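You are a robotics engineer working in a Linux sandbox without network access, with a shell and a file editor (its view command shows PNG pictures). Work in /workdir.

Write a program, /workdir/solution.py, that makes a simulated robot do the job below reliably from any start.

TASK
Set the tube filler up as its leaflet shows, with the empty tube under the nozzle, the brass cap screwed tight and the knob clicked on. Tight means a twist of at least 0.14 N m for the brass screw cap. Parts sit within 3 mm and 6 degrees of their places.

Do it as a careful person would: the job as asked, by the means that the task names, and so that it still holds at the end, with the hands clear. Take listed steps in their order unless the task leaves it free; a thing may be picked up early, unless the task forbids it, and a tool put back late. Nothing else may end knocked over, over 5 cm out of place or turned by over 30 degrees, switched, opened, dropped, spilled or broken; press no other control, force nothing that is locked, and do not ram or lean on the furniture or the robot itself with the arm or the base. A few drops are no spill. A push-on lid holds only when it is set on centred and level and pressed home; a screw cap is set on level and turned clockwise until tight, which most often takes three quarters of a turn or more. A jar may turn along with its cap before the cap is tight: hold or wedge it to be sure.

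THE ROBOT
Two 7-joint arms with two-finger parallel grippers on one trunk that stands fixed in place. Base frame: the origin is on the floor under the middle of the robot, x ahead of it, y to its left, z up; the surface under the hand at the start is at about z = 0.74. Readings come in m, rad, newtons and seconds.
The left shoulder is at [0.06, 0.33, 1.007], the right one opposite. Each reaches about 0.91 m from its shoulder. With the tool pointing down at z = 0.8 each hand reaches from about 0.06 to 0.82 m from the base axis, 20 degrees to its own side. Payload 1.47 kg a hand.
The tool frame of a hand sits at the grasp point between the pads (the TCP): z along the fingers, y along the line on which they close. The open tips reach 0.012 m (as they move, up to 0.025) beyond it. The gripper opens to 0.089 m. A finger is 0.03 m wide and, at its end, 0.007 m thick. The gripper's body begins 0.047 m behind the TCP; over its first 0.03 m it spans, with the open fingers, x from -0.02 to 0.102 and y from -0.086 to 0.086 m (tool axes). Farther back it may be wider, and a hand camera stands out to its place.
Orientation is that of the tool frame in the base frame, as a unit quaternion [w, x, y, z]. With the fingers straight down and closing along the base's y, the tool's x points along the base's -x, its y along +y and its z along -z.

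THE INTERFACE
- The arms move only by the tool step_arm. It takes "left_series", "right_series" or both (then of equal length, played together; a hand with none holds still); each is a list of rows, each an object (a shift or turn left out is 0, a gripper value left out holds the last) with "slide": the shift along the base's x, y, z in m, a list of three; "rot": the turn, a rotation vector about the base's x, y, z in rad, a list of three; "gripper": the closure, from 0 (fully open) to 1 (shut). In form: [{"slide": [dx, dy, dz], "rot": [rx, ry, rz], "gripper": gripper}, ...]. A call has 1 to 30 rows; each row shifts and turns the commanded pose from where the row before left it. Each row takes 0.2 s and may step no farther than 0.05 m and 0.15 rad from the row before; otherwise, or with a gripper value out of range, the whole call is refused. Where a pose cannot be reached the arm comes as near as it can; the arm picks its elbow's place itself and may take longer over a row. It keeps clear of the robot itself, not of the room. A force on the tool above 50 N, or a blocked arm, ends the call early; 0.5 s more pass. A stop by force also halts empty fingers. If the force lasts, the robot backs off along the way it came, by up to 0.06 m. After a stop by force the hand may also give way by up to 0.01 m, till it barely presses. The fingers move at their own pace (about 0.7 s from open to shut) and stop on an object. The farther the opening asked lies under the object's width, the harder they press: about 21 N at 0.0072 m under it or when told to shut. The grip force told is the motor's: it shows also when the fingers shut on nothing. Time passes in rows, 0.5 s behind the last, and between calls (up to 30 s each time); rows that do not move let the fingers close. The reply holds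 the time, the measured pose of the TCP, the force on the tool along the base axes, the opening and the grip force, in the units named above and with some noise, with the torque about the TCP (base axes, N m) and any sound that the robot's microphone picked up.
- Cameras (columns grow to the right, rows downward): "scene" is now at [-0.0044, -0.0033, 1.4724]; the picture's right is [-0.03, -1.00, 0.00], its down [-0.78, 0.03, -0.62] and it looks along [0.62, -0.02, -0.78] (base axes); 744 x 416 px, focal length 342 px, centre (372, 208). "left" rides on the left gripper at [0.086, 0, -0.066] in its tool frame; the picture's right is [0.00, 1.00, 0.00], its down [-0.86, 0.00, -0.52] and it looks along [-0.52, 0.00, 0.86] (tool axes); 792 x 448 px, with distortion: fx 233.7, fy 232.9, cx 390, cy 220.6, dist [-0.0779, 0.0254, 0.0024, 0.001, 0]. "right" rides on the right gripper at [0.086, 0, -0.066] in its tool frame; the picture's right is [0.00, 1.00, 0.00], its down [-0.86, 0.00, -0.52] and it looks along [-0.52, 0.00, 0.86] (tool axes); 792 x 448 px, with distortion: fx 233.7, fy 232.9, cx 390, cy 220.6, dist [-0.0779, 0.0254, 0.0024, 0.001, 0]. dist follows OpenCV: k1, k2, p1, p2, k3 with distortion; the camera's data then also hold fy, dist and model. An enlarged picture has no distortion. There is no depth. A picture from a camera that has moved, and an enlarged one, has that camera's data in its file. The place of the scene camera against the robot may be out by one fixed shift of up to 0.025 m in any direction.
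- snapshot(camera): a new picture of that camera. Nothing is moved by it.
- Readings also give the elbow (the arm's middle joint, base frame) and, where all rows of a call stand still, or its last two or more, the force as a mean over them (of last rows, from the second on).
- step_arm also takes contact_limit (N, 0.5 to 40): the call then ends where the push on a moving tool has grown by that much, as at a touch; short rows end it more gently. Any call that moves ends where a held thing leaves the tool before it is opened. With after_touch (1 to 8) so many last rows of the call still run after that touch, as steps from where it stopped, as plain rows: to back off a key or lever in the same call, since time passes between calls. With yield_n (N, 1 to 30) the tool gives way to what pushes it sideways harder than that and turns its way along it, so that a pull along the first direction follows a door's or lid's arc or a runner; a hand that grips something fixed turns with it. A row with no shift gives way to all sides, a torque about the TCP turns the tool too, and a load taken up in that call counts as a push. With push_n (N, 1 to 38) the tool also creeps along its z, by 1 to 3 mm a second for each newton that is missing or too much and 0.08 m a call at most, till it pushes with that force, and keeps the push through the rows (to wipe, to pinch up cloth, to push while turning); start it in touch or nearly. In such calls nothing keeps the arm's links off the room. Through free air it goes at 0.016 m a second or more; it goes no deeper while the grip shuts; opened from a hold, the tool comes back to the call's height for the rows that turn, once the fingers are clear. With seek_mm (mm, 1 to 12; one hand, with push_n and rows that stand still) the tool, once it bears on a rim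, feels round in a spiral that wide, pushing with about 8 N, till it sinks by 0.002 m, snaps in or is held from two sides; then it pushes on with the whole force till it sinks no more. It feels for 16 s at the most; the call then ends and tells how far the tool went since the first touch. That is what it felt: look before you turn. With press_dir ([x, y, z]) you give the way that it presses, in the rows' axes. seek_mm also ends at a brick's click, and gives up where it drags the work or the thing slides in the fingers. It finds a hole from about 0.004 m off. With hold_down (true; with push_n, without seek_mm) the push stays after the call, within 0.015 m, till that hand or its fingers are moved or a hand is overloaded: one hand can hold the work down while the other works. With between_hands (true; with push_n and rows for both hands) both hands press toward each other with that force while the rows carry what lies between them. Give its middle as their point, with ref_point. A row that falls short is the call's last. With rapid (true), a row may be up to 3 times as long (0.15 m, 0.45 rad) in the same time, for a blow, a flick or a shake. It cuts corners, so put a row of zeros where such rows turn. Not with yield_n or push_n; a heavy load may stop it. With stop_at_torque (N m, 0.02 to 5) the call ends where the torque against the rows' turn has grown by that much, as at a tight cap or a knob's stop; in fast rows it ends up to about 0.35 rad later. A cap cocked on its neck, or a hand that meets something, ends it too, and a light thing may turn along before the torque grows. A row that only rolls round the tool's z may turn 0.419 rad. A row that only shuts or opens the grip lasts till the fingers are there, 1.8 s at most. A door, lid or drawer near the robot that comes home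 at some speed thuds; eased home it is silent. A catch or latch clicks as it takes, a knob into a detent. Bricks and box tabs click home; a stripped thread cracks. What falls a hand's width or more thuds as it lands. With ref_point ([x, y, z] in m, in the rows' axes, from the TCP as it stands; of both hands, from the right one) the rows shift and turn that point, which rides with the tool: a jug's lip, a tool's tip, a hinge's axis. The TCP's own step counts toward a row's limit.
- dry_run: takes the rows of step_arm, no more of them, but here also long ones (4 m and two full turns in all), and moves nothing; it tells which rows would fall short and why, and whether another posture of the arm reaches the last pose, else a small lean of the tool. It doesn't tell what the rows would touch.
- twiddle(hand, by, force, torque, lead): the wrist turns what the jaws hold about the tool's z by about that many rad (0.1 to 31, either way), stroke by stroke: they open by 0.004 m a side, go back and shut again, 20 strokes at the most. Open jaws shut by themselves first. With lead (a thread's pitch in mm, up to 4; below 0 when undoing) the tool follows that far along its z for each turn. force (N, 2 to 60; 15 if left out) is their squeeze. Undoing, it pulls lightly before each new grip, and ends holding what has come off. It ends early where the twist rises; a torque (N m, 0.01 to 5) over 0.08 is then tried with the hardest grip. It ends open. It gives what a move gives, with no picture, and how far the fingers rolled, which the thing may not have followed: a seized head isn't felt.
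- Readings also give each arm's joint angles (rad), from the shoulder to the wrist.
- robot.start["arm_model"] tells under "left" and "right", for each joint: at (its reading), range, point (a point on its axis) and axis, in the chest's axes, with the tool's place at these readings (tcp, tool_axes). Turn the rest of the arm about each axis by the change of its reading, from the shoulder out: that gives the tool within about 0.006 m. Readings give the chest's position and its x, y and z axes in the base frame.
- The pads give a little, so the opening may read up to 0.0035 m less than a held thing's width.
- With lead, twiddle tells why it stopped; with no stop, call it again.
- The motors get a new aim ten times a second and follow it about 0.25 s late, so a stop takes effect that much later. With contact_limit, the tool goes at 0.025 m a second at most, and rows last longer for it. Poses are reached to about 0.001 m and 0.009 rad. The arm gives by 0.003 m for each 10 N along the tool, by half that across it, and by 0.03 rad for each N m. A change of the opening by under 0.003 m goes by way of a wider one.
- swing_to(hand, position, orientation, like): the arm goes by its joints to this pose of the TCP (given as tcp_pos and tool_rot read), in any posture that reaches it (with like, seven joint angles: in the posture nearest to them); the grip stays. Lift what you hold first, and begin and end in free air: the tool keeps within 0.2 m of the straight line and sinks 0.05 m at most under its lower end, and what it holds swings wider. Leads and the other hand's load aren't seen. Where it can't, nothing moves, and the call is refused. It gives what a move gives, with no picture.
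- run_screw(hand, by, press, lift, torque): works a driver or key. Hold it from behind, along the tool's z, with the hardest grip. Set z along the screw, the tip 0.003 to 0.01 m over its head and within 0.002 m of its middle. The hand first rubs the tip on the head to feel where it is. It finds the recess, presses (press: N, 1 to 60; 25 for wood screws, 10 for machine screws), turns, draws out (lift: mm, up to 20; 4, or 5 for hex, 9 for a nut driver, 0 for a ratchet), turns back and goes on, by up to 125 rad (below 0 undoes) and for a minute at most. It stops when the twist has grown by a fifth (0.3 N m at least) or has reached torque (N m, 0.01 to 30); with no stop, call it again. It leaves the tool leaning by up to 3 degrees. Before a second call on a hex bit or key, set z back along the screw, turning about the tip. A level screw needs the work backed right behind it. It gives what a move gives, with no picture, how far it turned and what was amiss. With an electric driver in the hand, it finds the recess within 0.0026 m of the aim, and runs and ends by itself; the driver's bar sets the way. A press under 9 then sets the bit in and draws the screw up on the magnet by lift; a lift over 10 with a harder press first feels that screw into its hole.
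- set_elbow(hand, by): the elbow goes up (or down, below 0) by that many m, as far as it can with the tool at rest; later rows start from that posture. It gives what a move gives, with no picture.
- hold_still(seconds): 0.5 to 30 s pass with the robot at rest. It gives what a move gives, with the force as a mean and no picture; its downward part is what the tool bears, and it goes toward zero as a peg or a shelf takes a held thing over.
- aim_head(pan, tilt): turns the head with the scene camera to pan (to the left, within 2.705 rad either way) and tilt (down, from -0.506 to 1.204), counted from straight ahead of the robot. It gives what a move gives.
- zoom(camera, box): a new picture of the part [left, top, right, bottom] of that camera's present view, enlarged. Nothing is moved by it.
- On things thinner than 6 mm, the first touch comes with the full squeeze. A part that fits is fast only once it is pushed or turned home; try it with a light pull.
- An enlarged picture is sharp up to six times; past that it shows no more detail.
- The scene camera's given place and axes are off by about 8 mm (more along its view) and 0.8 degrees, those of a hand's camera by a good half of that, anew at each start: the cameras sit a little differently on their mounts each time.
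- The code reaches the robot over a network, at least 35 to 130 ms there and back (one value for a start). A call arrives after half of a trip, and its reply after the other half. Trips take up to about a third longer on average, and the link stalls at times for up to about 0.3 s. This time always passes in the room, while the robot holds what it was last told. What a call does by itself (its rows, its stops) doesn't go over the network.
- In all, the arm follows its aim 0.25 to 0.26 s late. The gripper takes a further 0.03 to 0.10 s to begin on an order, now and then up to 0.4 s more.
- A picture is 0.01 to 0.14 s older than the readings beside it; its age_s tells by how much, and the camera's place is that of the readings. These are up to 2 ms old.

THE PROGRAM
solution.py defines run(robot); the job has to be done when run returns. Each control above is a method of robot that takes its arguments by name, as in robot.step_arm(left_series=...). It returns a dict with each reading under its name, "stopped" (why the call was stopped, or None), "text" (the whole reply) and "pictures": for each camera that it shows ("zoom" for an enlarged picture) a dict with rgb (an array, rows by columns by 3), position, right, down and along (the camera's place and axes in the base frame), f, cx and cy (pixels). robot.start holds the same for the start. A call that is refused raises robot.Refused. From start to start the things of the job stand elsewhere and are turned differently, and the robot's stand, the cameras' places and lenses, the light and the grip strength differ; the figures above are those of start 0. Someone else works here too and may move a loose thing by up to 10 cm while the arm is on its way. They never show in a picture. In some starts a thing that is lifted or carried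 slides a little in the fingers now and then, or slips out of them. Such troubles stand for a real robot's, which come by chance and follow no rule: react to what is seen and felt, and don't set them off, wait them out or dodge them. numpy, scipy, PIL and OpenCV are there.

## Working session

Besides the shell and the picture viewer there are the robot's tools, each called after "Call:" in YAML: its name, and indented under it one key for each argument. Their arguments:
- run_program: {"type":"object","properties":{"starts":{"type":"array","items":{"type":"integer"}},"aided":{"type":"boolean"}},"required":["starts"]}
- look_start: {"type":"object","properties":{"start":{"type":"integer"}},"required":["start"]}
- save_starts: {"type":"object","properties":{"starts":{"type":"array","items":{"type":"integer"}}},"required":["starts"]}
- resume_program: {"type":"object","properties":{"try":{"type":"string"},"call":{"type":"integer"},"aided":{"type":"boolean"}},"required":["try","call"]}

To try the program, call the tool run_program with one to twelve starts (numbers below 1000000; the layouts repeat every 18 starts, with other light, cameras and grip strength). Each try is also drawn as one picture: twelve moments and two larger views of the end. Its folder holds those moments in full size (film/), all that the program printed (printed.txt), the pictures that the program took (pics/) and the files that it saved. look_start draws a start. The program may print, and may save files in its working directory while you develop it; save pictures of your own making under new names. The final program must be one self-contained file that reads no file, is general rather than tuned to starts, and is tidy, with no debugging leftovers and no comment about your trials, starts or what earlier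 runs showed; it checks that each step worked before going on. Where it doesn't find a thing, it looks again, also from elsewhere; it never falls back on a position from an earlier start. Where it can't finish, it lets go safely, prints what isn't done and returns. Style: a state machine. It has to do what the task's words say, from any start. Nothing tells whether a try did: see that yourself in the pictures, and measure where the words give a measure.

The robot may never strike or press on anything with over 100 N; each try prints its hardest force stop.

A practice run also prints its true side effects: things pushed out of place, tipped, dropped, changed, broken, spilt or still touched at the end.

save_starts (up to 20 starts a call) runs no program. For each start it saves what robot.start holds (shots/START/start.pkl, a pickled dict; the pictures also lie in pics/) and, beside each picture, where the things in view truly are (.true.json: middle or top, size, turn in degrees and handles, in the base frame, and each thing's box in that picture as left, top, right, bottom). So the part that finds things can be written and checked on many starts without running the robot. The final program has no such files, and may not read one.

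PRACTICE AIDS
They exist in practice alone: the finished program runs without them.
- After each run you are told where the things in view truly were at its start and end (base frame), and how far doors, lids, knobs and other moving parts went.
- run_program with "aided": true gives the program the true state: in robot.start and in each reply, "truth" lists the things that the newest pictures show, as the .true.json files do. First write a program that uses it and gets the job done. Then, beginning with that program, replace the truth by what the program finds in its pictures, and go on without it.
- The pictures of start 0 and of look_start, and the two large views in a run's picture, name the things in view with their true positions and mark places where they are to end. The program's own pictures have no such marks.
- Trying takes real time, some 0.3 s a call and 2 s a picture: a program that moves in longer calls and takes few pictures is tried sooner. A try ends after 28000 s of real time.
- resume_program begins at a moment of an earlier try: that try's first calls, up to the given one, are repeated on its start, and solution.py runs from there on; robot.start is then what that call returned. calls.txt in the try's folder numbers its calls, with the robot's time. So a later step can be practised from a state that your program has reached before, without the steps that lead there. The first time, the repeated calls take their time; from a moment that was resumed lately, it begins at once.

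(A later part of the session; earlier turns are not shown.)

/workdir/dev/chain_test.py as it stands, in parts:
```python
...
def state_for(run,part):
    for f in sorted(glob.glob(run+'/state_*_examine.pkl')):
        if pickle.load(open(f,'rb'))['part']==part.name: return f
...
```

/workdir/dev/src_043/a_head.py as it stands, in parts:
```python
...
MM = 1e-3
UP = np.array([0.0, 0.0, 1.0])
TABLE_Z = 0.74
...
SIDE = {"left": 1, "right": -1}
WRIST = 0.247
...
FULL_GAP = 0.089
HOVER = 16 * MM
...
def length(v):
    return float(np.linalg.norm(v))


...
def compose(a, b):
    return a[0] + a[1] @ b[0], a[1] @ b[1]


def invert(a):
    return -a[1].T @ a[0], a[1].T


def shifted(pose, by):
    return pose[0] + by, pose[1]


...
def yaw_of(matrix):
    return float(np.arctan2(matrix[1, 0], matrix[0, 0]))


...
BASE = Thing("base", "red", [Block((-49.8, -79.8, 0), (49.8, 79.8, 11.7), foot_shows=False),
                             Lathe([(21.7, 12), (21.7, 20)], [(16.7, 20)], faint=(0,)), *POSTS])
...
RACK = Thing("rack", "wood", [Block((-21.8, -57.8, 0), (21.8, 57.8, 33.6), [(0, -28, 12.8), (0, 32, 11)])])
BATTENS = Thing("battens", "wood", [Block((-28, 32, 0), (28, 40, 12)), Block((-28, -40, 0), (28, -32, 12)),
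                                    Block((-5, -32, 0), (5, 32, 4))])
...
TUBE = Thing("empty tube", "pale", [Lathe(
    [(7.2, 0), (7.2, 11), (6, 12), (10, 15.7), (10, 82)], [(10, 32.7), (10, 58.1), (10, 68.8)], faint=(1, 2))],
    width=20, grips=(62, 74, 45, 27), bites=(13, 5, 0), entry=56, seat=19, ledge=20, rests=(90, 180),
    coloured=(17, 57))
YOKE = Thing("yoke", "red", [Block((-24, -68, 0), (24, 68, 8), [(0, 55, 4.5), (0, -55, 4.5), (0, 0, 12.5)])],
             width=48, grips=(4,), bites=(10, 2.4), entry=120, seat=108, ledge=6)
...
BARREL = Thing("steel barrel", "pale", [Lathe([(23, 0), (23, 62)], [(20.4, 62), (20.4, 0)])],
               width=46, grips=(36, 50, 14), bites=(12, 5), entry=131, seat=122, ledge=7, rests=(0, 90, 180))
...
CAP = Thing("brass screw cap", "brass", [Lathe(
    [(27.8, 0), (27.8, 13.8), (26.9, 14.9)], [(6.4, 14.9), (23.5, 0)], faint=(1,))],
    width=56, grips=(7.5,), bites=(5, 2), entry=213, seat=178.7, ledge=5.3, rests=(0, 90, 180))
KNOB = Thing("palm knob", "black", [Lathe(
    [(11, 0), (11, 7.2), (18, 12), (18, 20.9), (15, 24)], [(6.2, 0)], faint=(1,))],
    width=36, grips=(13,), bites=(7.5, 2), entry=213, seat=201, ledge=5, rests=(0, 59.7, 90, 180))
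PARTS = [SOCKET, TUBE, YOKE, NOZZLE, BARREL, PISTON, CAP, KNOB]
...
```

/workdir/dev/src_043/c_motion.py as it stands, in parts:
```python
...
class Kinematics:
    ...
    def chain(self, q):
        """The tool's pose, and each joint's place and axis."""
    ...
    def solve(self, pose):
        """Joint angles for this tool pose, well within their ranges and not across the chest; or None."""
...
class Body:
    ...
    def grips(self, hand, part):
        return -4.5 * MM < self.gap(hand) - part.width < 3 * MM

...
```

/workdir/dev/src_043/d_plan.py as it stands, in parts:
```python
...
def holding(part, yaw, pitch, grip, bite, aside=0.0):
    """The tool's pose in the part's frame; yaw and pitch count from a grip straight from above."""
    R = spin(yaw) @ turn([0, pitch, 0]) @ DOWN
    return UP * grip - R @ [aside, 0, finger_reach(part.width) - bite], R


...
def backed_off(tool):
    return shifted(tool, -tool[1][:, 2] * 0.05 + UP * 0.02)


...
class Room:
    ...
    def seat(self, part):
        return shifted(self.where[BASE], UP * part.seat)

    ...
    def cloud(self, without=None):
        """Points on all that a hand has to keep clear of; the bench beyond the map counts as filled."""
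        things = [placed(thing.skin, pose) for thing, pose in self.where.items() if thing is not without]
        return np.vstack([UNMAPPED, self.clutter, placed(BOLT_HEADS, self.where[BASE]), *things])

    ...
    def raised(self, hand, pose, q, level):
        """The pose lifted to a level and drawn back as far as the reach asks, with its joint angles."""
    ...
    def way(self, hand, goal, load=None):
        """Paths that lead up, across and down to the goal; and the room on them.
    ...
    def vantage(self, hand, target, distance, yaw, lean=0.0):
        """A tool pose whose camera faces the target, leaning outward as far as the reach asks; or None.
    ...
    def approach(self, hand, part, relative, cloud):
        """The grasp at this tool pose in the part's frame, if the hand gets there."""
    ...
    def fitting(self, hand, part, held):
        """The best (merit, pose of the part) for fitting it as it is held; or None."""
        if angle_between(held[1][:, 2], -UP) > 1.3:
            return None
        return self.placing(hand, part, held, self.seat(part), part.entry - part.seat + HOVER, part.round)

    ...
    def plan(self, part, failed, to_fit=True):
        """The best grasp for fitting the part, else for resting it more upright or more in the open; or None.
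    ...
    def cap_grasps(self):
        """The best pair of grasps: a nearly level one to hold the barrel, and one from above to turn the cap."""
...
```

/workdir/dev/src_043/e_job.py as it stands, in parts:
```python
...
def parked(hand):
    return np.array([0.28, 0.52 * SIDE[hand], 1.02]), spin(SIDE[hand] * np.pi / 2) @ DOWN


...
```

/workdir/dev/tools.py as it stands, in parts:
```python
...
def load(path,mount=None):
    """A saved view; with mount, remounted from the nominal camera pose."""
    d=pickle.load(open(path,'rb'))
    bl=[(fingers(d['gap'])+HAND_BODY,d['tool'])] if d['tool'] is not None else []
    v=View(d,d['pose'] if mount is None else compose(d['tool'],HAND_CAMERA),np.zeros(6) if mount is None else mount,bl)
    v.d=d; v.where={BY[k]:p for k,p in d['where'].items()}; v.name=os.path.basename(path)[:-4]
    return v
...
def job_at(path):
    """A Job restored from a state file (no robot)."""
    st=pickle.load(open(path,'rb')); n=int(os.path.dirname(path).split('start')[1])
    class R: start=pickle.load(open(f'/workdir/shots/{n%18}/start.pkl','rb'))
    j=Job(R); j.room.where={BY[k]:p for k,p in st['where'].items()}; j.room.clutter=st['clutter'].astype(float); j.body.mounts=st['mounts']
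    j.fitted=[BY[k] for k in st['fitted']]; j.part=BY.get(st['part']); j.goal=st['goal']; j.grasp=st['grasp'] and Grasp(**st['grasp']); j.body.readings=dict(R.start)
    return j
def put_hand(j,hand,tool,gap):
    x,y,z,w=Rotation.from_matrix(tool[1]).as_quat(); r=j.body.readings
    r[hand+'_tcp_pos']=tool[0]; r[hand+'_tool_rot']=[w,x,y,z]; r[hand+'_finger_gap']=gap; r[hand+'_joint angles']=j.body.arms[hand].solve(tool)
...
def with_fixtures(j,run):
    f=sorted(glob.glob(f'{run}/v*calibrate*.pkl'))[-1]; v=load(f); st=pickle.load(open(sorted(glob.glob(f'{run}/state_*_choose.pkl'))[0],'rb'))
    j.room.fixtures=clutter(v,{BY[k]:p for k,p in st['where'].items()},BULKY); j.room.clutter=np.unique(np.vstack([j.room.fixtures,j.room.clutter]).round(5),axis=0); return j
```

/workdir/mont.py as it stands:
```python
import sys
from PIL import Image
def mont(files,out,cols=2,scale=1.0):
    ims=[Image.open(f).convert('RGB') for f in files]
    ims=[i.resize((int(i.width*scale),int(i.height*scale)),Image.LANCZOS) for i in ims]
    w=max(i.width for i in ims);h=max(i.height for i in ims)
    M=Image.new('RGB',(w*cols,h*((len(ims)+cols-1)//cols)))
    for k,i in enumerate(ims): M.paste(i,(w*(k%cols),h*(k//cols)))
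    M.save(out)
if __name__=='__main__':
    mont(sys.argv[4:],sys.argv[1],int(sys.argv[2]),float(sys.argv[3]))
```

Call:
run_program:
  starts: [81,82,83,84,85,86,87,88,89,90,91,92]

```text
start 81: the program ran to its end; ended at 689 s after 308 calls; force stops 0; side effects: none; picture: runs/043_start81/film.png
truly, at the start (base frame, m): tube socket middle [0.611, 0.235, 0.761], turned 87.0 degrees; empty paint tube middle [0.489, 0.152, 0.785], turned -90.0 degrees; yoke middle [0.584, 0.128, 0.756], turned -90.0 degrees; brass nozzle middle [0.677, 0.019, 0.76], turned -51.0 degrees; steel barrel middle [0.45, -0.183, 0.771], turned 7.0 degrees; piston middle [0.659, -0.111, 0.781], turned 2.0 degrees; brass screw cap middle [0.445, 0.005, 0.747], turned -83.0 degrees; palm knob middle [0.355, -0.239, 0.752], turned 30.0 degrees; brass-gear roll middle [0.527, -0.43, 0.774], turned -90.0 degrees; two-gear roll middle [0.599, -0.425, 0.774], turned -90.0 degrees
truly, at the end (base frame, m): tube socket middle [0.534, -0.05, 0.775], turned 43.0 degrees; empty paint tube middle [0.534, -0.05, 0.8], turned -105.0 degrees; yoke middle [0.534, -0.049, 0.852], turned -90.0 degrees; brass nozzle middle [0.534, -0.05, 0.85], turned -50.0 degrees; steel barrel middle [0.534, -0.05, 0.893], turned 52.0 degrees; piston middle [0.534, -0.05, 0.912], turned 3.0 degrees; brass screw cap middle [0.534, -0.05, 0.921], turned -113.0 degrees; palm knob middle [0.534, -0.05, 0.953], turned 74.0 degrees; brass-gear roll middle [0.527, -0.43, 0.774], turned -90.0 degrees; two-gear roll middle [0.599, -0.425, 0.774], turned -90.0 degrees
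Done: all parts are fitted, the cap is tight and the knob is clicked on.

start 82: the program ran to its end; ended at 680 s after 318 calls; force stops 0; side effects: none; picture: runs/043_start82/film.png
truly, at the start (base frame, m): tube socket middle [0.661, 0.092, 0.761], turned -138.0 degrees; empty paint tube middle [0.489, 0.152, 0.785], turned -90.0 degrees; yoke middle [0.584, 0.128, 0.756], turned -90.0 degrees; brass nozzle middle [0.452, 0.254, 0.76], turned -28.0 degrees; steel barrel middle [0.425, 0.093, 0.771], turned -132.0 degrees; piston middle [0.407, -0.073, 0.781], turned -126.0 degrees; brass screw cap middle [0.466, -0.291, 0.747], turned -164.0 degrees; palm knob middle [0.677, -0.068, 0.752], turned -157.0 degrees
truly, at the end (base frame, m): tube socket middle [0.535, -0.05, 0.775], turned -170.0 degrees; empty paint tube middle [0.535, -0.05, 0.8], turned -89.0 degrees; yoke middle [0.535, -0.05, 0.852], turned -90.0 degrees; brass nozzle middle [0.535, -0.05, 0.85], turned -103.0 degrees; steel barrel middle [0.535, -0.05, 0.893], turned 168.0 degrees; piston middle [0.535, -0.049, 0.912], turned -97.0 degrees; brass screw cap middle [0.535, -0.05, 0.922], turned -148.0 degrees; palm knob middle [0.535, -0.049, 0.953], turned -157.0 degrees; brass-gear roll middle [0.527, -0.43, 0.774], turned -90.0 degrees; two-gear roll middle [0.599, -0.425, 0.774], turned -90.0 degrees
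Done: all parts are fitted, the cap is tight and the knob is clicked on.

start 83: the program ran to its end; ended at 685 s after 311 calls; force stops 0; side effects: none; picture: runs/043_start83/film.png
truly, at the start (base frame, m): tube socket middle [0.73, 0.005, 0.761], turned -94.0 degrees; empty paint tube middle [0.489, 0.202, 0.785], turned -90.0 degrees; yoke middle [0.584, 0.178, 0.756], turned -90.0 degrees; brass nozzle middle [0.465, 0.047, 0.76], turned -140.0 degrees; steel barrel middle [0.676, -0.211, 0.771], turned 98.0 degrees; piston middle [0.683, -0.095, 0.781], turned 180.0 degrees; brass screw cap middle [0.649, 0.038, 0.747], turned 77.0 degrees; palm knob middle [0.491, -0.188, 0.752], turned 112.0 degrees; brass-gear roll middle [0.527, -0.38, 0.774], turned -90.0 degrees; two-gear roll middle [0.599, -0.375, 0.774], turned -90.0 degrees; black-gear roll middle [0.671, -0.372, 0.774], turned -90.0 degrees
truly, at the end (base frame, m): tube socket middle [0.534, 0.0, 0.775], turned -32.0 degrees; empty paint tube middle [0.534, 0.0, 0.8], turned -117.0 degrees; yoke middle [0.534, 0.0, 0.852], turned -90.0 degrees; brass nozzle middle [0.533, 0.001, 0.85], turned 160.0 degrees; steel barrel middle [0.534, 0.001, 0.893], turned 102.0 degrees; brass screw cap middle [0.534, 0.001, 0.921], turned 66.0 degrees; palm knob middle [0.533, 0.001, 0.953], turned 156.0 degrees; brass-gear roll middle [0.527, -0.38, 0.774], turned -90.0 degrees; two-gear roll middle [0.599, -0.375, 0.774], turned -90.0 degrees; bearing comb middle [0.549, -0.74, 0.759], turned -90.0 degrees
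Done: all parts are fitted, the cap is tight and the knob is clicked on.

start 84: the program ran to its end; ended at 649 s after 304 calls; force stops 0; side effects: none; picture: runs/043_start84/film.png
truly, at the start (base frame, m): tube socket middle [0.689, 0.153, 0.761], turned 14.0 degrees; empty paint tube middle [0.489, 0.102, 0.785], turned -90.0 degrees; yoke middle [0.584, 0.078, 0.756], turned -90.0 degrees; brass nozzle middle [0.593, -0.091, 0.76], turned -72.0 degrees; steel barrel middle [0.642, -0.204, 0.771], turned 130.0 degrees; piston middle [0.666, -0.05, 0.781], turned -20.0 degrees; brass screw cap middle [0.41, -0.063, 0.747], turned 14.0 degrees; palm knob middle [0.49, -0.23, 0.752], turned 175.0 degrees; brass-gear roll middle [0.527, -0.48, 0.774], turned -90.0 degrees; two-gear roll middle [0.599, -0.475, 0.774], turned -90.0 degrees
truly, at the end (base frame, m): tube socket middle [0.534, -0.1, 0.775], turned 0.0 degrees; empty paint tube middle [0.534, -0.1, 0.8], turned -90.0 degrees; yoke middle [0.534, -0.099, 0.852], turned -90.0 degrees; brass nozzle middle [0.534, -0.099, 0.85], turned -163.0 degrees; steel barrel middle [0.534, -0.099, 0.893], turned 122.0 degrees; piston middle [0.534, -0.099, 0.912], turned -20.0 degrees; brass screw cap middle [0.534, -0.099, 0.922], turned 24.0 degrees; palm knob middle [0.534, -0.099, 0.953], turned -154.0 degrees; brass-gear roll middle [0.527, -0.48, 0.774], turned -90.0 degrees; two-gear roll middle [0.599, -0.475, 0.774], turned -90.0 degrees
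Done: all parts are fitted, the cap is tight and the knob is clicked on.

start 85: the program ran to its end; ended at 687 s after 304 calls; force stops 0; side effects: none; picture: runs/043_start85/film.png
truly, at the start (base frame, m): tube socket middle [0.697, 0.149, 0.761], turned -30.0 degrees; empty paint tube middle [0.489, 0.202, 0.785], turned -90.0 degrees; yoke middle [0.584, 0.178, 0.756], turned -90.0 degrees; brass nozzle middle [0.348, 0.014, 0.76], turned -136.0 degrees; steel barrel middle [0.632, -0.124, 0.771], turned 179.0 degrees; piston middle [0.434, 0.019, 0.781], turned -62.0 degrees; brass screw cap middle [0.454, -0.208, 0.747], turned 31.0 degrees; palm knob middle [0.655, -0.019, 0.752], turned -60.0 degrees; brass-gear roll middle [0.527, -0.38, 0.774], turned -90.0 degrees
truly, at the end (base frame, m): tube socket middle [0.535, 0.0, 0.775], turned 2.0 degrees; empty paint tube middle [0.535, 0.001, 0.8], turned -115.0 degrees; yoke middle [0.534, 0.001, 0.852], turned -90.0 degrees; brass nozzle middle [0.534, 0.001, 0.85], turned 164.0 degrees; steel barrel middle [0.534, 0.002, 0.893], turned 169.0 degrees; piston middle [0.534, 0.001, 0.912], turned -47.0 degrees; brass screw cap middle [0.534, 0.002, 0.921], turned 57.0 degrees; palm knob middle [0.534, 0.001, 0.953], turned -59.0 degrees; brass-gear roll middle [0.527, -0.38, 0.774], turned -90.0 degrees; two-gear roll middle [0.599, -0.375, 0.774], turned -90.0 degrees; bearing comb middle [0.549, -0.74, 0.759], turned -90.0 degrees
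Done: all parts are fitted, the cap is tight and the knob is clicked on.

start 86: the program ran to its end; ended at 693 s after 313 calls; force stops 0; side effects: none; picture: runs/043_start86/film.png
truly, at the start (base frame, m): tube socket middle [0.377, 0.095, 0.761], turned -154.0 degrees; empty paint tube middle [0.489, 0.202, 0.785], turned -90.0 degrees; yoke middle [0.584, 0.178, 0.756], turned -90.0 degrees; brass nozzle middle [0.371, 0.191, 0.76], turned 114.0 degrees; steel barrel middle [0.343, -0.168, 0.771], turned 127.0 degrees; piston middle [0.407, -0.083, 0.781], turned 68.0 degrees; brass screw cap middle [0.671, -0.081, 0.747], turned 143.0 degrees; palm knob middle [0.651, -0.206, 0.752], turned -105.0 degrees; brass-gear roll middle [0.527, -0.38, 0.774], turned -90.0 degrees; two-gear roll middle [0.599, -0.375, 0.774], turned -90.0 degrees; black-gear roll middle [0.671, -0.372, 0.774], turned -90.0 degrees
truly, at the end (base frame, m): tube socket middle [0.534, 0.0, 0.775], turned -150.0 degrees; empty paint tube middle [0.534, 0.0, 0.8], turned -116.0 degrees; yoke middle [0.534, 0.0, 0.852], turned -90.0 degrees; brass nozzle middle [0.534, 0.0, 0.85], turned 68.0 degrees; steel barrel middle [0.534, 0.0, 0.893], turned 167.0 degrees; piston middle [0.534, 0.0, 0.912], turned 96.0 degrees; brass screw cap middle [0.534, 0.0, 0.922], turned 143.0 degrees; palm knob middle [0.534, 0.0, 0.953], turned -90.0 degrees; brass-gear roll middle [0.527, -0.38, 0.774], turned -90.0 degrees; two-gear roll middle [0.599, -0.375, 0.774], turned -90.0 degrees; bearing comb middle [0.549, -0.74, 0.759], turned -90.0 degrees
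Done: all parts are fitted, the cap is tight and the knob is clicked on.

start 87: the program ran to its end; ended at 662 s after 307 calls; force stops 0; side effects: none; picture: runs/043_start87/film.png
truly, at the start (base frame, m): tube socket middle [0.671, -0.136, 0.761], turned 30.0 degrees; empty paint tube middle [0.489, 0.202, 0.785], turned -90.0 degrees; yoke middle [0.584, 0.178, 0.756], turned -90.0 degrees; brass nozzle middle [0.432, 0.038, 0.76], turned 19.0 degrees; steel barrel middle [0.671, 0.172, 0.771], turned 120.0 degrees; piston middle [0.389, -0.318, 0.781], turned 123.0 degrees; brass screw cap middle [0.473, -0.144, 0.747], turned -180.0 degrees; palm knob middle [0.604, -0.008, 0.752], turned -52.0 degrees
truly, at the end (base frame, m): tube socket middle [0.534, 0.0, 0.775], turned 44.0 degrees; empty paint tube middle [0.535, 0.0, 0.8], turned -118.0 degrees; yoke middle [0.534, 0.001, 0.852], turned -90.0 degrees; brass nozzle middle [0.534, 0.001, 0.85], turned 63.0 degrees; steel barrel middle [0.534, 0.002, 0.893], turned 94.0 degrees; piston middle [0.534, 0.001, 0.912], turned -164.0 degrees; brass screw cap middle [0.534, 0.002, 0.921], turned -159.0 degrees; palm knob middle [0.534, 0.001, 0.953], turned -52.0 degrees; brass-gear roll middle [0.527, -0.38, 0.774], turned -90.0 degrees; two-gear roll middle [0.599, -0.375, 0.774], turned -90.0 degrees; bearing comb middle [0.549, -0.74, 0.759], turned -90.0 degrees
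Done: all parts are fitted, the cap is tight and the knob is clicked on.

start 88: the program ran to its end; ended at 667 s after 314 calls; force stops 0; side effects: none; picture: runs/043_start88/film.png
truly, at the start (base frame, m): tube socket middle [0.693, 0.162, 0.761], turned -135.0 degrees; empty paint tube middle [0.489, 0.252, 0.785], turned -90.0 degrees; yoke middle [0.584, 0.228, 0.756], turned -90.0 degrees; brass nozzle middle [0.596, 0.058, 0.76], turned 18.0 degrees; steel barrel middle [0.673, 0.021, 0.771], turned 75.0 degrees; piston middle [0.385, 0.014, 0.781], turned -120.0 degrees; brass screw cap middle [0.649, -0.062, 0.747], turned -59.0 degrees; palm knob middle [0.51, -0.139, 0.752], turned 67.0 degrees; brass-gear roll middle [0.527, -0.33, 0.774], turned -90.0 degrees; two-gear roll middle [0.599, -0.325, 0.774], turned -90.0 degrees; black-gear roll middle [0.671, -0.322, 0.774], turned -90.0 degrees
truly, at the end (base frame, m): tube socket middle [0.534, 0.05, 0.775], turned 178.0 degrees; empty paint tube middle [0.534, 0.05, 0.8], turned -104.0 degrees; yoke middle [0.534, 0.051, 0.852], turned -90.0 degrees; brass nozzle middle [0.534, 0.05, 0.85], turned 108.0 degrees; steel barrel middle [0.534, 0.051, 0.893], turned 76.0 degrees; piston middle [0.534, 0.05, 0.912], turned -106.0 degrees; brass screw cap middle [0.534, 0.051, 0.921], turned -57.0 degrees; palm knob middle [0.534, 0.05, 0.953], turned 67.0 degrees; brass-gear roll middle [0.527, -0.33, 0.774], turned -90.0 degrees; bearing comb middle [0.549, -0.69, 0.759], turned -90.0 degrees; two-gear roll middle [0.599, -0.325, 0.774], turned -90.0 degrees
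Done: all parts are fitted, the cap is tight and the knob is clicked on.

start 89: the program ran to its end; ended at 710 s after 342 calls; force stops 0; side effects: none; picture: runs/043_start89/film.png
truly, at the start (base frame, m): tube socket middle [0.419, 0.204, 0.761], turned 75.0 degrees; empty paint tube middle [0.489, 0.252, 0.785], turned -90.0 degrees; yoke middle [0.584, 0.228, 0.756], turned -90.0 degrees; brass nozzle middle [0.655, 0.057, 0.76], turned 24.0 degrees; steel barrel middle [0.678, -0.067, 0.771], turned -76.0 degrees; piston middle [0.491, -0.114, 0.781], turned -121.0 degrees; brass screw cap middle [0.4, 0.092, 0.747], turned 170.0 degrees; palm knob middle [0.422, -0.079, 0.752], turned 34.0 degrees; brass-gear roll middle [0.527, -0.33, 0.774], turned -90.0 degrees
truly, at the end (base frame, m): tube socket middle [0.534, 0.05, 0.775], turned 62.0 degrees; empty paint tube middle [0.534, 0.05, 0.8], turned -105.0 degrees; yoke middle [0.534, 0.05, 0.852], turned -90.0 degrees; brass nozzle middle [0.534, 0.05, 0.85], turned 38.0 degrees; steel barrel middle [0.534, 0.05, 0.893], turned -57.0 degrees; piston middle [0.534, 0.051, 0.912], turned -122.0 degrees; brass screw cap middle [0.534, 0.05, 0.921], turned 143.0 degrees; palm knob middle [0.534, 0.051, 0.953], turned 63.0 degrees; brass-gear roll middle [0.527, -0.33, 0.774], turned -90.0 degrees; bearing comb middle [0.549, -0.69, 0.759], turned -90.0 degrees
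Done: all parts are fitted, the cap is tight and the knob is clicked on.

start 90: the program ran to its end; ended at 643 s after 309 calls; force stops 0; side effects: none; picture: runs/043_start90/film.png
truly, at the start (base frame, m): tube socket middle [0.676, 0.144, 0.761], turned -179.0 degrees; empty paint tube middle [0.489, 0.252, 0.785], turned -90.0 degrees; yoke middle [0.584, 0.228, 0.756], turned -90.0 degrees; brass nozzle middle [0.636, 0.084, 0.76], turned 84.0 degrees; steel barrel middle [0.725, -0.079, 0.771], turned 121.0 degrees; piston middle [0.428, -0.157, 0.781], turned 27.0 degrees; brass screw cap middle [0.42, -0.032, 0.747], turned 75.0 degrees; palm knob middle [0.506, -0.084, 0.752], turned -19.0 degrees; brass-gear roll middle [0.527, -0.33, 0.774], turned -90.0 degrees; two-gear roll middle [0.599, -0.325, 0.774], turned -90.0 degrees
truly, at the end (base frame, m): tube socket middle [0.534, 0.05, 0.775], turned 173.0 degrees; empty paint tube middle [0.534, 0.05, 0.8], turned -105.0 degrees; yoke middle [0.534, 0.05, 0.852], turned -90.0 degrees; brass nozzle middle [0.533, 0.05, 0.85], turned 130.0 degrees; steel barrel middle [0.533, 0.05, 0.893], turned 128.0 degrees; piston middle [0.533, 0.049, 0.912], turned 40.0 degrees; brass screw cap middle [0.533, 0.05, 0.921], turned 95.0 degrees; palm knob middle [0.533, 0.049, 0.953], turned -34.0 degrees; brass-gear roll middle [0.527, -0.33, 0.774], turned -90.0 degrees; bearing comb middle [0.549, -0.69, 0.759], turned -90.0 degrees
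Done: all parts are fitted, the cap is tight and the knob is clicked on.

start 91: the program ran to its end; ended at 665 s after 305 calls; force stops 0; side effects: none; picture: runs/043_start91/film.png
truly, at the start (base frame, m): tube socket middle [0.486, 0.11, 0.761], turned -55.0 degrees; empty paint tube middle [0.589, 0.152, 0.785], turned -90.0 degrees; yoke middle [0.684, 0.128, 0.756], turned -90.0 degrees; brass nozzle middle [0.697, -0.081, 0.76], turned -78.0 degrees; steel barrel middle [0.557, -0.209, 0.771], turned 64.0 degrees; piston middle [0.786, -0.064, 0.781], turned 114.0 degrees; brass screw cap middle [0.789, 0.015, 0.747], turned 111.0 degrees; palm knob middle [0.551, -0.022, 0.752], turned -61.0 degrees; brass-gear roll middle [0.627, -0.43, 0.774], turned -90.0 degrees; two-gear roll middle [0.699, -0.425, 0.774], turned -90.0 degrees
truly, at the end (base frame, m): tube socket middle [0.634, -0.05, 0.775], turned -87.0 degrees; empty paint tube middle [0.635, -0.049, 0.8], turned -87.0 degrees; yoke middle [0.635, -0.05, 0.852], turned -90.0 degrees; brass nozzle middle [0.634, -0.05, 0.85], turned -152.0 degrees; steel barrel middle [0.634, -0.05, 0.893], turned 56.0 degrees; piston middle [0.634, -0.05, 0.912], turned 114.0 degrees; brass screw cap middle [0.634, -0.05, 0.921], turned 89.0 degrees; palm knob middle [0.634, -0.05, 0.953], turned -91.0 degrees; brass-gear roll middle [0.627, -0.43, 0.774], turned -90.0 degrees
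Done: all parts are fitted, the cap is tight and the knob is clicked on.

start 92: the program ran to its end; ended at 653 s after 295 calls; force stops 0; side effects: none; picture: runs/043_start92/film.png
truly, at the start (base frame, m): tube socket middle [0.729, -0.102, 0.761], turned -151.0 degrees; empty paint tube middle [0.539, 0.202, 0.785], turned -90.0 degrees; yoke middle [0.634, 0.178, 0.756], turned -90.0 degrees; brass nozzle middle [0.377, 0.0, 0.76], turned 47.0 degrees; steel barrel middle [0.635, -0.153, 0.771], turned 179.0 degrees; piston middle [0.459, -0.231, 0.781], turned 167.0 degrees; brass screw cap middle [0.718, -0.014, 0.747], turned 180.0 degrees; palm knob middle [0.585, -0.251, 0.752], turned -24.0 degrees
truly, at the end (base frame, m): tube socket middle [0.584, 0.0, 0.775], turned -121.0 degrees; empty paint tube middle [0.584, 0.0, 0.8], turned -105.0 degrees; yoke middle [0.584, 0.0, 0.852], turned -90.0 degrees; brass nozzle middle [0.584, 0.0, 0.85], turned -14.0 degrees; steel barrel middle [0.584, 0.001, 0.893], turned 170.0 degrees; piston middle [0.584, 0.001, 0.912], turned -179.0 degrees; brass screw cap middle [0.584, 0.001, 0.922], turned 173.0 degrees; palm knob middle [0.584, 0.001, 0.953], turned -9.0 degrees; brass-gear roll middle [0.577, -0.38, 0.774], turned -90.0 degrees
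Done: all parts are fitted, the cap is tight and the knob is clicked on.
```

```bash
cd /workdir; python3 -c "
import json
d=json.load(open('shots/0/pics/000_scene.true.json'))
print({k:v for k,v in d.items() if k!='things'})
for t in d['things'][:3]: print(t)
"; ls pics dev | head -80; ls runs | head -8
```

```text
{'time_s': 0.0}
{'name': 'tube socket', 'centre': [0.676, 0.144, 0.761], 'size': [0.032, 0.032, 0.042], 'yaw': -179.0, 'tilt': 0, 'foot_top_z': [0.74, 0.782], 'box': [312, 163, 325, 180]}
{'name': 'empty paint tube', 'centre': [0.489, 0.252, 0.785], 'size': [0.02, 0.02, 0.082], 'yaw': -90.0, 'tilt': 0, 'foot_top_z': [0.744, 0.826], 'box': [260, 208, 274, 227]}
{'name': 'yoke', 'centre': [0.584, 0.228, 0.756], 'size': [0.136, 0.048, 0.008], 'yaw': -90.0, 'tilt': 0, 'foot_top_z': [0.752, 0.76], 'box': [258, 190, 311, 207]}
dev:
base.py
cal0.npy
chain_test.py
drops.py
e1.py
e10.py
e11.py
e12.py
e2.py
e3.py
e4.py
e5.py
e6.py
e7.py
e8.py
e9.py
fitted_test.py
last_test.py
mounts.pkl
plan_test.py
push_test.py
rec_test.py
resume.txt
show.sh
slot_test.py
src_014
src_016
src_019
src_024
src_026
src_027
src_029
src_040
src_042
src_043
src_old
stats.py
tools.py
trace.py
vis.py
way_test.py
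way_test_lib.py

pics:
002_start0
003_start3
004_start0
005_start0
006_start0
007_start1
007_start10
007_start11
```

```bash
cd /workdir; ls pics/* | head -60; ls runs | head; cat runs/00[1-6]*/calls.txt | head -40
```

```text
002_start0
003_start3
004_start0
005_start0
006_start0
007_start1
007_start10
007_start11
007_start13
007_start17
1 2.7 s step_arm
2 2.7 s zoom
3 2.9 s zoom
4 3.1 s zoom
5 3.3 s zoom
6 3.5 s zoom
7 3.7 s zoom
8 3.9 s zoom
1 2.8 s step_arm
2 5.3 s step_arm
3 6.2 s step_arm
4 6.3 s snapshot
5 6.5 s zoom
6 7.7 s step_arm
7 9.5 s step_arm
8 10.6 s step_arm
9 10.7 s snapshot
10 10.9 s zoom
11 12.3 s step_arm
12 13.7 s step_arm
13 14.6 s step_arm
14 14.7 s snapshot
15 15.0 s zoom
16 16.3 s step_arm
17 17.9 s step_arm
18 18.8 s step_arm
19 18.9 s snapshot
20 19.1 s zoom
21 20.5 s step_arm
22 23.1 s step_arm
23 24.8 s step_arm
24 24.9 s snapshot
25 25.1 s zoom
26 26.9 s step_arm
27 30.9 s step_arm
28 33.6 s step_arm
29 34.9 s step_arm
30 35.0 s snapshot
31 35.2 s zoom
32 36.8 s step_armls: cannot access 'pics/*': No such file or directory
```

```bash
cd /workdir; ls runs/002_start0 runs/002_start0/pics | head -40; python3 mont.py /tmp/m.png 2 1.2 $(ls runs/002_start0/pics/*zoom*.png | head -4)
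```

```text
runs/002_start0:
calls.txt
film
film.png
l1.png
l2.png
l3.png
l4.png
leaf.png
p1.png
p2.png
pics
printed.txt
solution.py

runs/002_start0/pics:
000_left.json
000_left.png
000_right.json
000_right.png
000_scene.json
000_scene.png
002_zoom.json
002_zoom.png
003_zoom.json
003_zoom.png
004_zoom.json
004_zoom.png
005_zoom.json
005_zoom.png
006_zoom.json
006_zoom.png
007_zoom.json
007_zoom.png
008_zoom.json
008_zoom.png
```

View /tmp/m.png

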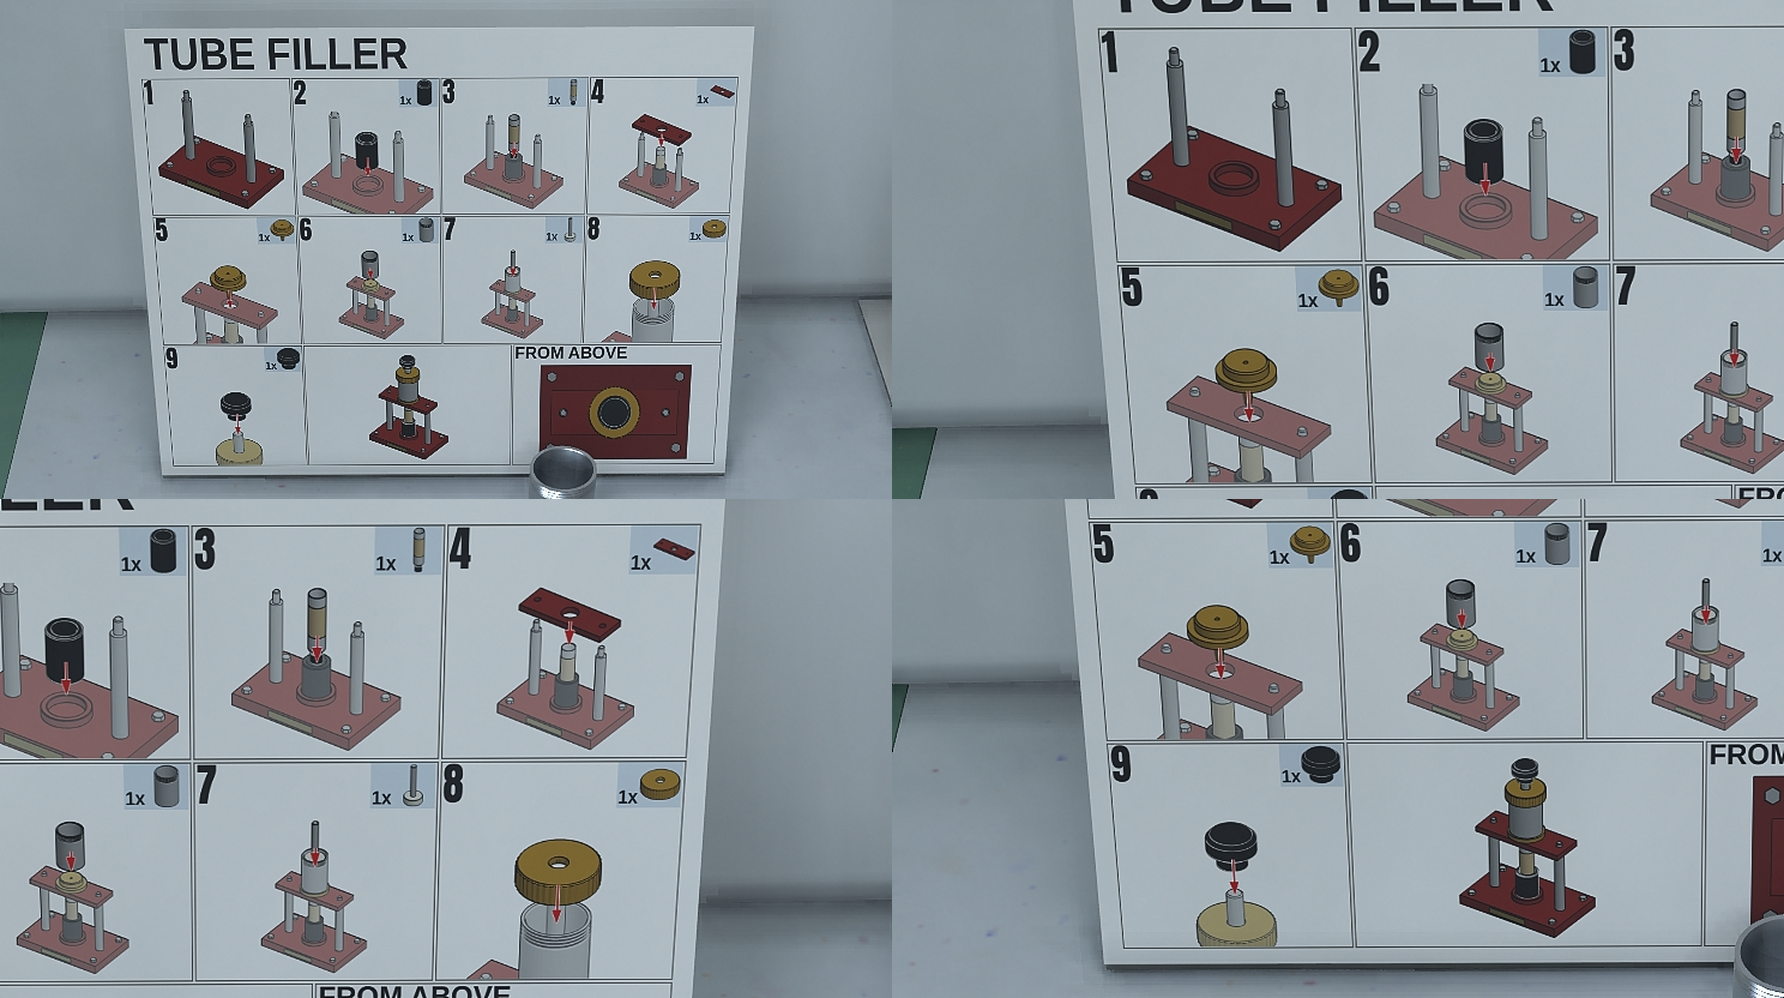

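```bash
cd /workdir; export PYTHONPATH=$PYTHONPATH:/workdir; cat dev/plan_test.py | head -30; cat > /tmp/t.py <<'EOF'
from dev.tools import *
R=[]
for s in range(18):
    fs=glob.glob(f'runs/04[23]_start*/state_*_choose.pkl')
    run=[d for d in sorted(glob.glob('runs/04[23]_start*')) if int(d.split('start')[1])%18==s][0]
    st=pickle.load(open(sorted(glob.glob(run+'/state_*_choose.pkl'))[0],'rb')); w=st['where']; b=w['base'][0]
    P=np.array([w[p.name][0][:2]-b[:2] for p in PARTS if p not in (TUBE,YOKE)])
    d=np.linalg.norm(P[:,None]-P[None],axis=-1)+np.eye(len(P))
    print(s,b[:2].round(3),round(np.degrees(yaw_of(w['base'][1])),1),P.min(0).round(3),P.max(0).round(3),d.min().round(3),np.linalg.norm(P,axis=1).max().round(3))
EOF
python3 /tmp/t.py
```

```text
from dev.tools import *
def mkroom(s):
    st=pickle.load(open(f'shots/{s}/start.pkl','rb'))
    class R: start=st
    b=Body(R); room=Room(b); T=truth(s); I=np.eye(3)
    room.where[BASE]=(T['base']*[1,1,0]+UP*.74,I); room.where[RACK]=(T['rack']*[1,1,0]+UP*.74,I)
    for p in PARTS: room.where[p]=(T[p.name]*[1,1,0]+UP*(.74+.012*(p is YOKE)+.004*(p is TUBE)),I)
    room.where[BATTENS]=shifted(room.where[YOKE],-UP*YOKE_STAND)
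    return b,room
if __name__=='__main__':
  for s in map(int,sys.argv[1:]):
    b,room=mkroom(s)
    try:
        d=pickle.load(open(f'runs/007_start{s}/survey.pkl','rb'))[0]; v=View(d,d['pose'],np.zeros(6))
        pb=search(v,BASE,BASE.stances(.74,[0]),WORK_AREA)[0][1]; m=np.zeros(6); m[:3]=(room.where[BASE][0]-pb[0])@v.R; v.remount(m)
        room.clutter=clutter(v,room.where)
    except FileNotFoundError: pass
    print('layout',s)
    for p in PARTS:
        t0=time.time()
        if p is KNOB:
            c=room.cap_grasps(); print('   cap',c and [(g.hand,round(g.merit,1),np.round(g.tool[1][:,2],2)) for g in c],round(time.time()-t0,1)); t0=time.time()
        g=room.plan(p,[])
        if g:
            f=room.fitting(g.hand,p,g.held)
            print('  ',p.name[-6:],np.round(room.where[p][0][:2],2),g.hand,'m %.1f'%g.merit,'pitch %.2f bite %.0f aside %.0f'%(g.kind[1],g.kind[2]*1e3,g.kind[3]*1e3),'spare %.0f'%((g.opening-p.width)*1e3),'fit',f and round(f[0],1),'t %.1f'%(time.time()-t0))
        else: print('  ',p.name,'NONE',time.time()-t0)
        room.where[p]=room.seat(p)
0 [0.534 0.05 ] 0.2 [-0.114 -0.207] [0.191 0.093] 0.072 0.233
1 [ 0.634 -0.05 ] 179.9 [-0.147 -0.158] [0.154 0.161] 0.079 0.218
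2 [0.584 0.   ] -180.0 [-0.211 -0.253] [0.145 0.001] 0.09 0.267
3 [0.584 0.1  ] -0.5 [-0.177 -0.214] [0.131 0.287] 0.124 0.287
4 [0.534 0.   ] -179.9 [-0.149 -0.167] [0.144 0.302] 0.107 0.303
5 [ 0.534 -0.   ] -180.0 [-0.167 -0.179] [0.151 0.129] 0.099 0.206
6 [ 0.584 -0.05 ] -179.8 [-0.166 -0.201] [0.142 0.115] 0.086 0.208
7 [0.534 0.   ] -179.9 [-0.162 -0.218] [0.091 0.114] 0.109 0.218
8 [ 0.584 -0.05 ] -180.0 [-0.209 -0.238] [0.17  0.294] 0.072 0.317
9 [ 0.534 -0.05 ] 179.9 [-0.178 -0.188] [0.141 0.284] 0.11 0.295
10 [ 0.534 -0.05 ] 179.8 [-0.132 -0.248] [0.148 0.309] 0.165 0.322
11 [0.534 0.   ] 179.8 [-0.071 -0.213] [0.198 0.047] 0.088 0.258
12 [ 0.534 -0.1  ] -179.8 [-0.126 -0.132] [0.159 0.254] 0.085 0.3
13 [0.534 0.   ] 0.8 [-0.185 -0.206] [0.158 0.15 ] 0.085 0.221
14 [0.534 0.   ] 179.6 [-0.191 -0.205] [0.134 0.192] 0.096 0.255
15 [0.534 0.   ] -179.9 [-0.146 -0.316] [0.136 0.171] 0.144 0.348
16 [0.534 0.05 ] 0.0 [-0.148 -0.189] [0.156 0.111] 0.086 0.191
17 [0.534 0.05 ] 0.2 [-0.136 -0.165] [0.144 0.155] 0.078 0.194
```

```bash
cd /workdir; export PYTHONPATH=$PYTHONPATH:/workdir; cat > dev/mc_test.py <<'EOF'
from dev.tools import *
def layout(seed):
    rng=np.random.default_rng(seed); run='runs/042_start72'
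    f=sorted(glob.glob(run+'/state_*_examine.pkl'))[0]; j=with_fixtures(job_at(f),run); r=j.room
    b=np.array([rng.choice([.484,.534,.584,.634,.684]),rng.choice([-.15,-.1,-.05,0,.05,.1,.15]),TABLE_Z]); d=b-r.where[BASE][0]
    r.where={t:shifted(p,d) for t,p in r.where.items() if t in (BASE,RACK,BATTENS,YOKE,TUBE)}
    r.fixtures=r.clutter=r.fixtures+d
    for p in PARTS:
        while p not in r.where:
            s=b+[rng.uniform(-.22,.2),rng.uniform(-.32,.32),0]
            if s[0]>.33 and s[0]<.82 and cKDTree(r.cloud()[:,:2]).query(s[:2])[0]>p.radius+.025: r.where[p]=(s,np.eye(3))
    for h in SIDE: put_hand(j,h,parked(h),FULL_GAP)
    return j
for seed in range(int(sys.argv[1]),int(sys.argv[2])):
    j=layout(seed); r=j.room; notes=[]; t0=time.time()
    for hand in SIDE:
        n=sum(r.vantage(hand,r.where[BASE][0]+UP*.04,.225,SIDE[hand]*y,l) is not None for y,l in ((0.3,0),(1.9,0.3),(3.1,0),(1.1,0.15),(2.5,0.15),(-0.6,0)))
        if n<4: notes.append(f'{hand} views {n}')
    for p in PARTS:
        if p is KNOB and not r.cap_grasps(): notes.append('NO CAP PAIR')
        g=r.plan(p,[])
        if not g: notes.append(f'NO GRASP {p.name} {r.where[p][0][:2]}')
        else:
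            put_hand(j,g.hand,parked(g.hand),g.opening)
            try:
                r.way(g.hand,backed_off(g.tool)); f=r.fitting(g.hand,p,g.held)
                if not f: notes.append(f'regrasp {p.name} {r.where[p][0][:2]}')
                else:
                    q=j.body.arms[g.hand].solve(g.tool); up=r.raised(g.hand,g.tool,q,g.tool[0][2]+.04)[0]; r.where.pop(p); put_hand(j,g.hand,up,p.width)
                    r.way(g.hand,compose(shifted(f[1],UP*(p.entry-p.seat+HOVER)),invert(g.held)),(p,g.held))
            except Trouble as t: notes.append(f'{p.name}: {t}')
            put_hand(j,g.hand,parked(g.hand),FULL_GAP)
        r.where[p]=r.seat(p)
    print(seed,r.where[BASE][0][:2],notes,round(time.time()-t0),flush=True)
EOF
(timeout 560 python3 dev/mc_test.py 0 40 > /tmp/mc0.txt 2>&1 &); timeout 560 python3 dev/mc_test.py 40 80 > /tmp/mc1.txt 2>&1; sleep 5; cat /tmp/mc0.txt /tmp/mc1.txt | grep -vc "\[\] "; cat /tmp/mc0.txt /tmp/mc1.txt | wc -l; cat /tmp/mc0.txt /tmp/mc1.txt | grep -v "\[\] "
```

```text
18
22
Traceback (most recent call last):
  File "/workdir/dev/mc_test.py", line 30, in <module>
    r.way(g.hand,compose(shifted(f[1],UP*(p.entry-p.seat+HOVER)),invert(g.held)),(p,g.held))
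    ~~~~~^^^^^^^^^^^^^^^^^^^^^^^^^^^^^^^^^^^^^^^^^^^^^^^^^^^^^^^^^^^^^^^^^^^^^^^^^^^^^^^^^^^
  File "/workdir/all.py", line 1104, in way
  File "/workdir/all.py", line 1088, in porch
  File "/workdir/all.py", line 702, in solve_near
  File "/workdir/all.py", line 685, in chain
TypeError: unsupported operand type(s) for -: 'NoneType' and 'float'
Traceback (most recent call last):
  File "/workdir/dev/mc_test.py", line 30, in <module>
    r.way(g.hand,compose(shifted(f[1],UP*(p.entry-p.seat+HOVER)),invert(g.held)),(p,g.held))
    ~~~~~^^^^^^^^^^^^^^^^^^^^^^^^^^^^^^^^^^^^^^^^^^^^^^^^^^^^^^^^^^^^^^^^^^^^^^^^^^^^^^^^^^^
  File "/workdir/all.py", line 1104, in way
  File "/workdir/all.py", line 1088, in porch
  File "/workdir/all.py", line 702, in solve_near
  File "/workdir/all.py", line 685, in chain
TypeError: unsupported operand type(s) for -: 'NoneType' and 'float'
```

```bash
cd /workdir; export PYTHONPATH=$PYTHONPATH:/workdir; sed -i "s/up=r.raised(g.hand,g.tool,q,g.tool\[0\]\[2\]+.04)\[0\]; r.where.pop(p); put_hand(j,g.hand,up,p.width)/up,q=r.raised(g.hand,g.tool,q,g.tool[0][2]+.04); r.where.pop(p); put_hand(j,g.hand,up,p.width); j.body.readings[g.hand+'_joint angles']=q/" dev/mc_test.py; (timeout 560 python3 dev/mc_test.py 0 40 > /tmp/mc0.txt 2>&1 &); timeout 560 python3 dev/mc_test.py 40 80 > /tmp/mc1.txt 2>&1; sleep 5; cat /tmp/mc0.txt /tmp/mc1.txt | wc -l; cat /tmp/mc0.txt /tmp/mc1.txt | grep -v "\[\] "
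```

```text
74
0 [0.684 0.05 ] ['NO CAP PAIR'] 25
7 [0.684 0.05 ] ['NO CAP PAIR'] 20
15 [0.684 0.05 ] ['NO CAP PAIR'] 26
18 [ 0.684 -0.05 ] ['NO CAP PAIR'] 33
26 [0.684 0.   ] ['NO CAP PAIR'] 34
33 [0.684 0.   ] ['NO CAP PAIR'] 29
45 [0.684 0.05 ] ['NO CAP PAIR'] 23
52 [0.684 0.05 ] ['NO GRASP brass screw cap [0.79  0.079]', 'NO CAP PAIR'] 20
73 [0.684 0.   ] ['NO CAP PAIR'] 36
```

```bash
cd /workdir; export PYTHONPATH=$PYTHONPATH:/workdir; cat > /tmp/t.py <<'EOF'
import sys; sys.argv=['',0,0]
exec(open('dev/mc_test.py').read())
j=layout(0); r=j.room; arm=j.body.arms['left']; print(arm.range)
for q3 in (0,.2,.4,.5,.6,.65,.8,1.0):
    q=np.array([0,.3,0,q3,0,1.2,0]); (p,R),pts,_=arm.chain(q); print(q3,round(length(p-WRIST*R[:,2]-arm.shoulder),3),end=' | ')
print()
for p in PARTS[:-1]: r.where[p]=r.seat(p)
yaws=np.arange(0,2*np.pi,np.pi/12)
for bx in (.634,.66,.684,.71,.734):
  for by in (-.1,-.05,0,.05,.1):
    d=np.array([bx,by,TABLE_Z])-r.where[BASE][0]; r.where={t:shifted(p,d) for t,p in r.where.items()}; r.clutter=r.clutter+d
    out=[]
    for hand in SIDE:
        holds=[r.approach(hand,BARREL,holding(BARREL,y,.1-np.pi/2,30*MM,11*MM),r.cloud(BARREL)) for y in yaws]
        holds=[g for g in holds if g and g.tool[1][0,2]>-.1 and g.tool[1][1,2]*SIDE[hand]<-.3]
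        tools=[compose(r.where[CAP],holding(CAP,y,0,CAP.grips[0],CAP.bites[0])) for y in yaws]
        a=j.body.arms[hand]
        out.append((hand,len(holds),[sum(a.solve(shifted(t,UP*h)) is not None for t in tools) for h in (0,.02,.04,.07)]))
    print(bx,by,out)
EOF
python3 /tmp/t.py
```

```text
[[-3.054  3.054]
 [-2.025  2.059]
 [-3.054  3.054]
 [-0.052  3.159]
 [-3.054  3.054]
 [-1.658  3.107]
 [-3.054  3.054]]
0 0.708 | 0.2 0.72 | 0.4 0.724 | 0.5 0.724 | 0.6 0.721 | 0.65 0.72 | 0.8 0.712 | 1.0 0.695 | 
0.634 -0.1 [('left', 3, [0, 0, 0, 0]), ('right', 3, [22, 22, 22, 22])]
0.634 -0.05 [('left', 3, [21, 0, 0, 0]), ('right', 3, [21, 21, 21, 21])]
0.634 0 [('left', 4, [21, 21, 21, 21]), ('right', 3, [21, 21, 21, 21])]
0.634 0.05 [('left', 4, [21, 21, 21, 21]), ('right', 2, [21, 0, 0, 0])]
0.634 0.1 [('left', 4, [22, 22, 22, 22]), ('right', 2, [0, 0, 0, 0])]
0.66 -0.1 [('left', 3, [0, 0, 0, 0]), ('right', 3, [22, 22, 22, 22])]
0.66 -0.05 [('left', 4, [0, 0, 0, 0]), ('right', 3, [22, 22, 22, 22])]
0.66 0 [('left', 4, [21, 21, 0, 0]), ('right', 3, [21, 21, 0, 0])]
0.66 0.05 [('left', 4, [22, 22, 22, 22]), ('right', 3, [0, 0, 0, 0])]
0.66 0.1 [('left', 4, [22, 22, 22, 22]), ('right', 2, [0, 0, 0, 0])]
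0.684 -0.1 [('left', 3, [0, 0, 0, 0]), ('right', 3, [22, 22, 22, 22])]
0.684 -0.05 [('left', 4, [0, 0, 0, 0]), ('right', 3, [22, 22, 0, 0])]
0.684 0 [('left', 4, [0, 0, 0, 0]), ('right', 3, [0, 0, 0, 0])]
0.684 0.05 [('left', 4, [22, 22, 0, 0]), ('right', 3, [0, 0, 0, 0])]
0.684 0.1 [('left', 4, [22, 22, 22, 22]), ('right', 2, [0, 0, 0, 0])]
0.71 -0.1 [('left', 3, [0, 0, 0, 0]), ('right', 3, [21, 0, 0, 0])]
0.71 -0.05 [('left', 4, [0, 0, 0, 0]), ('right', 3, [0, 0, 0, 0])]
0.71 0 [('left', 4, [0, 0, 0, 0]), ('right', 3, [0, 0, 0, 0])]
0.71 0.05 [('left', 4, [0, 0, 0, 0]), ('right', 3, [0, 0, 0, 0])]
0.71 0.1 [('left', 4, [22, 0, 0, 0]), ('right', 3, [0, 0, 0, 0])]
0.734 -0.1 [('left', 4, [0, 0, 0, 0]), ('right', 3, [0, 0, 0, 0])]
0.734 -0.05 [('left', 4, [0, 0, 0, 0]), ('right', 3, [0, 0, 0, 0])]
0.734 0 [('left', 4, [0, 0, 0, 0]), ('right', 3, [0, 0, 0, 0])]
0.734 0.05 [('left', 4, [0, 0, 0, 0]), ('right', 3, [0, 0, 0, 0])]
0.734 0.1 [('left', 4, [0, 0, 0, 0]), ('right', 3, [0, 0, 0, 0])]
```

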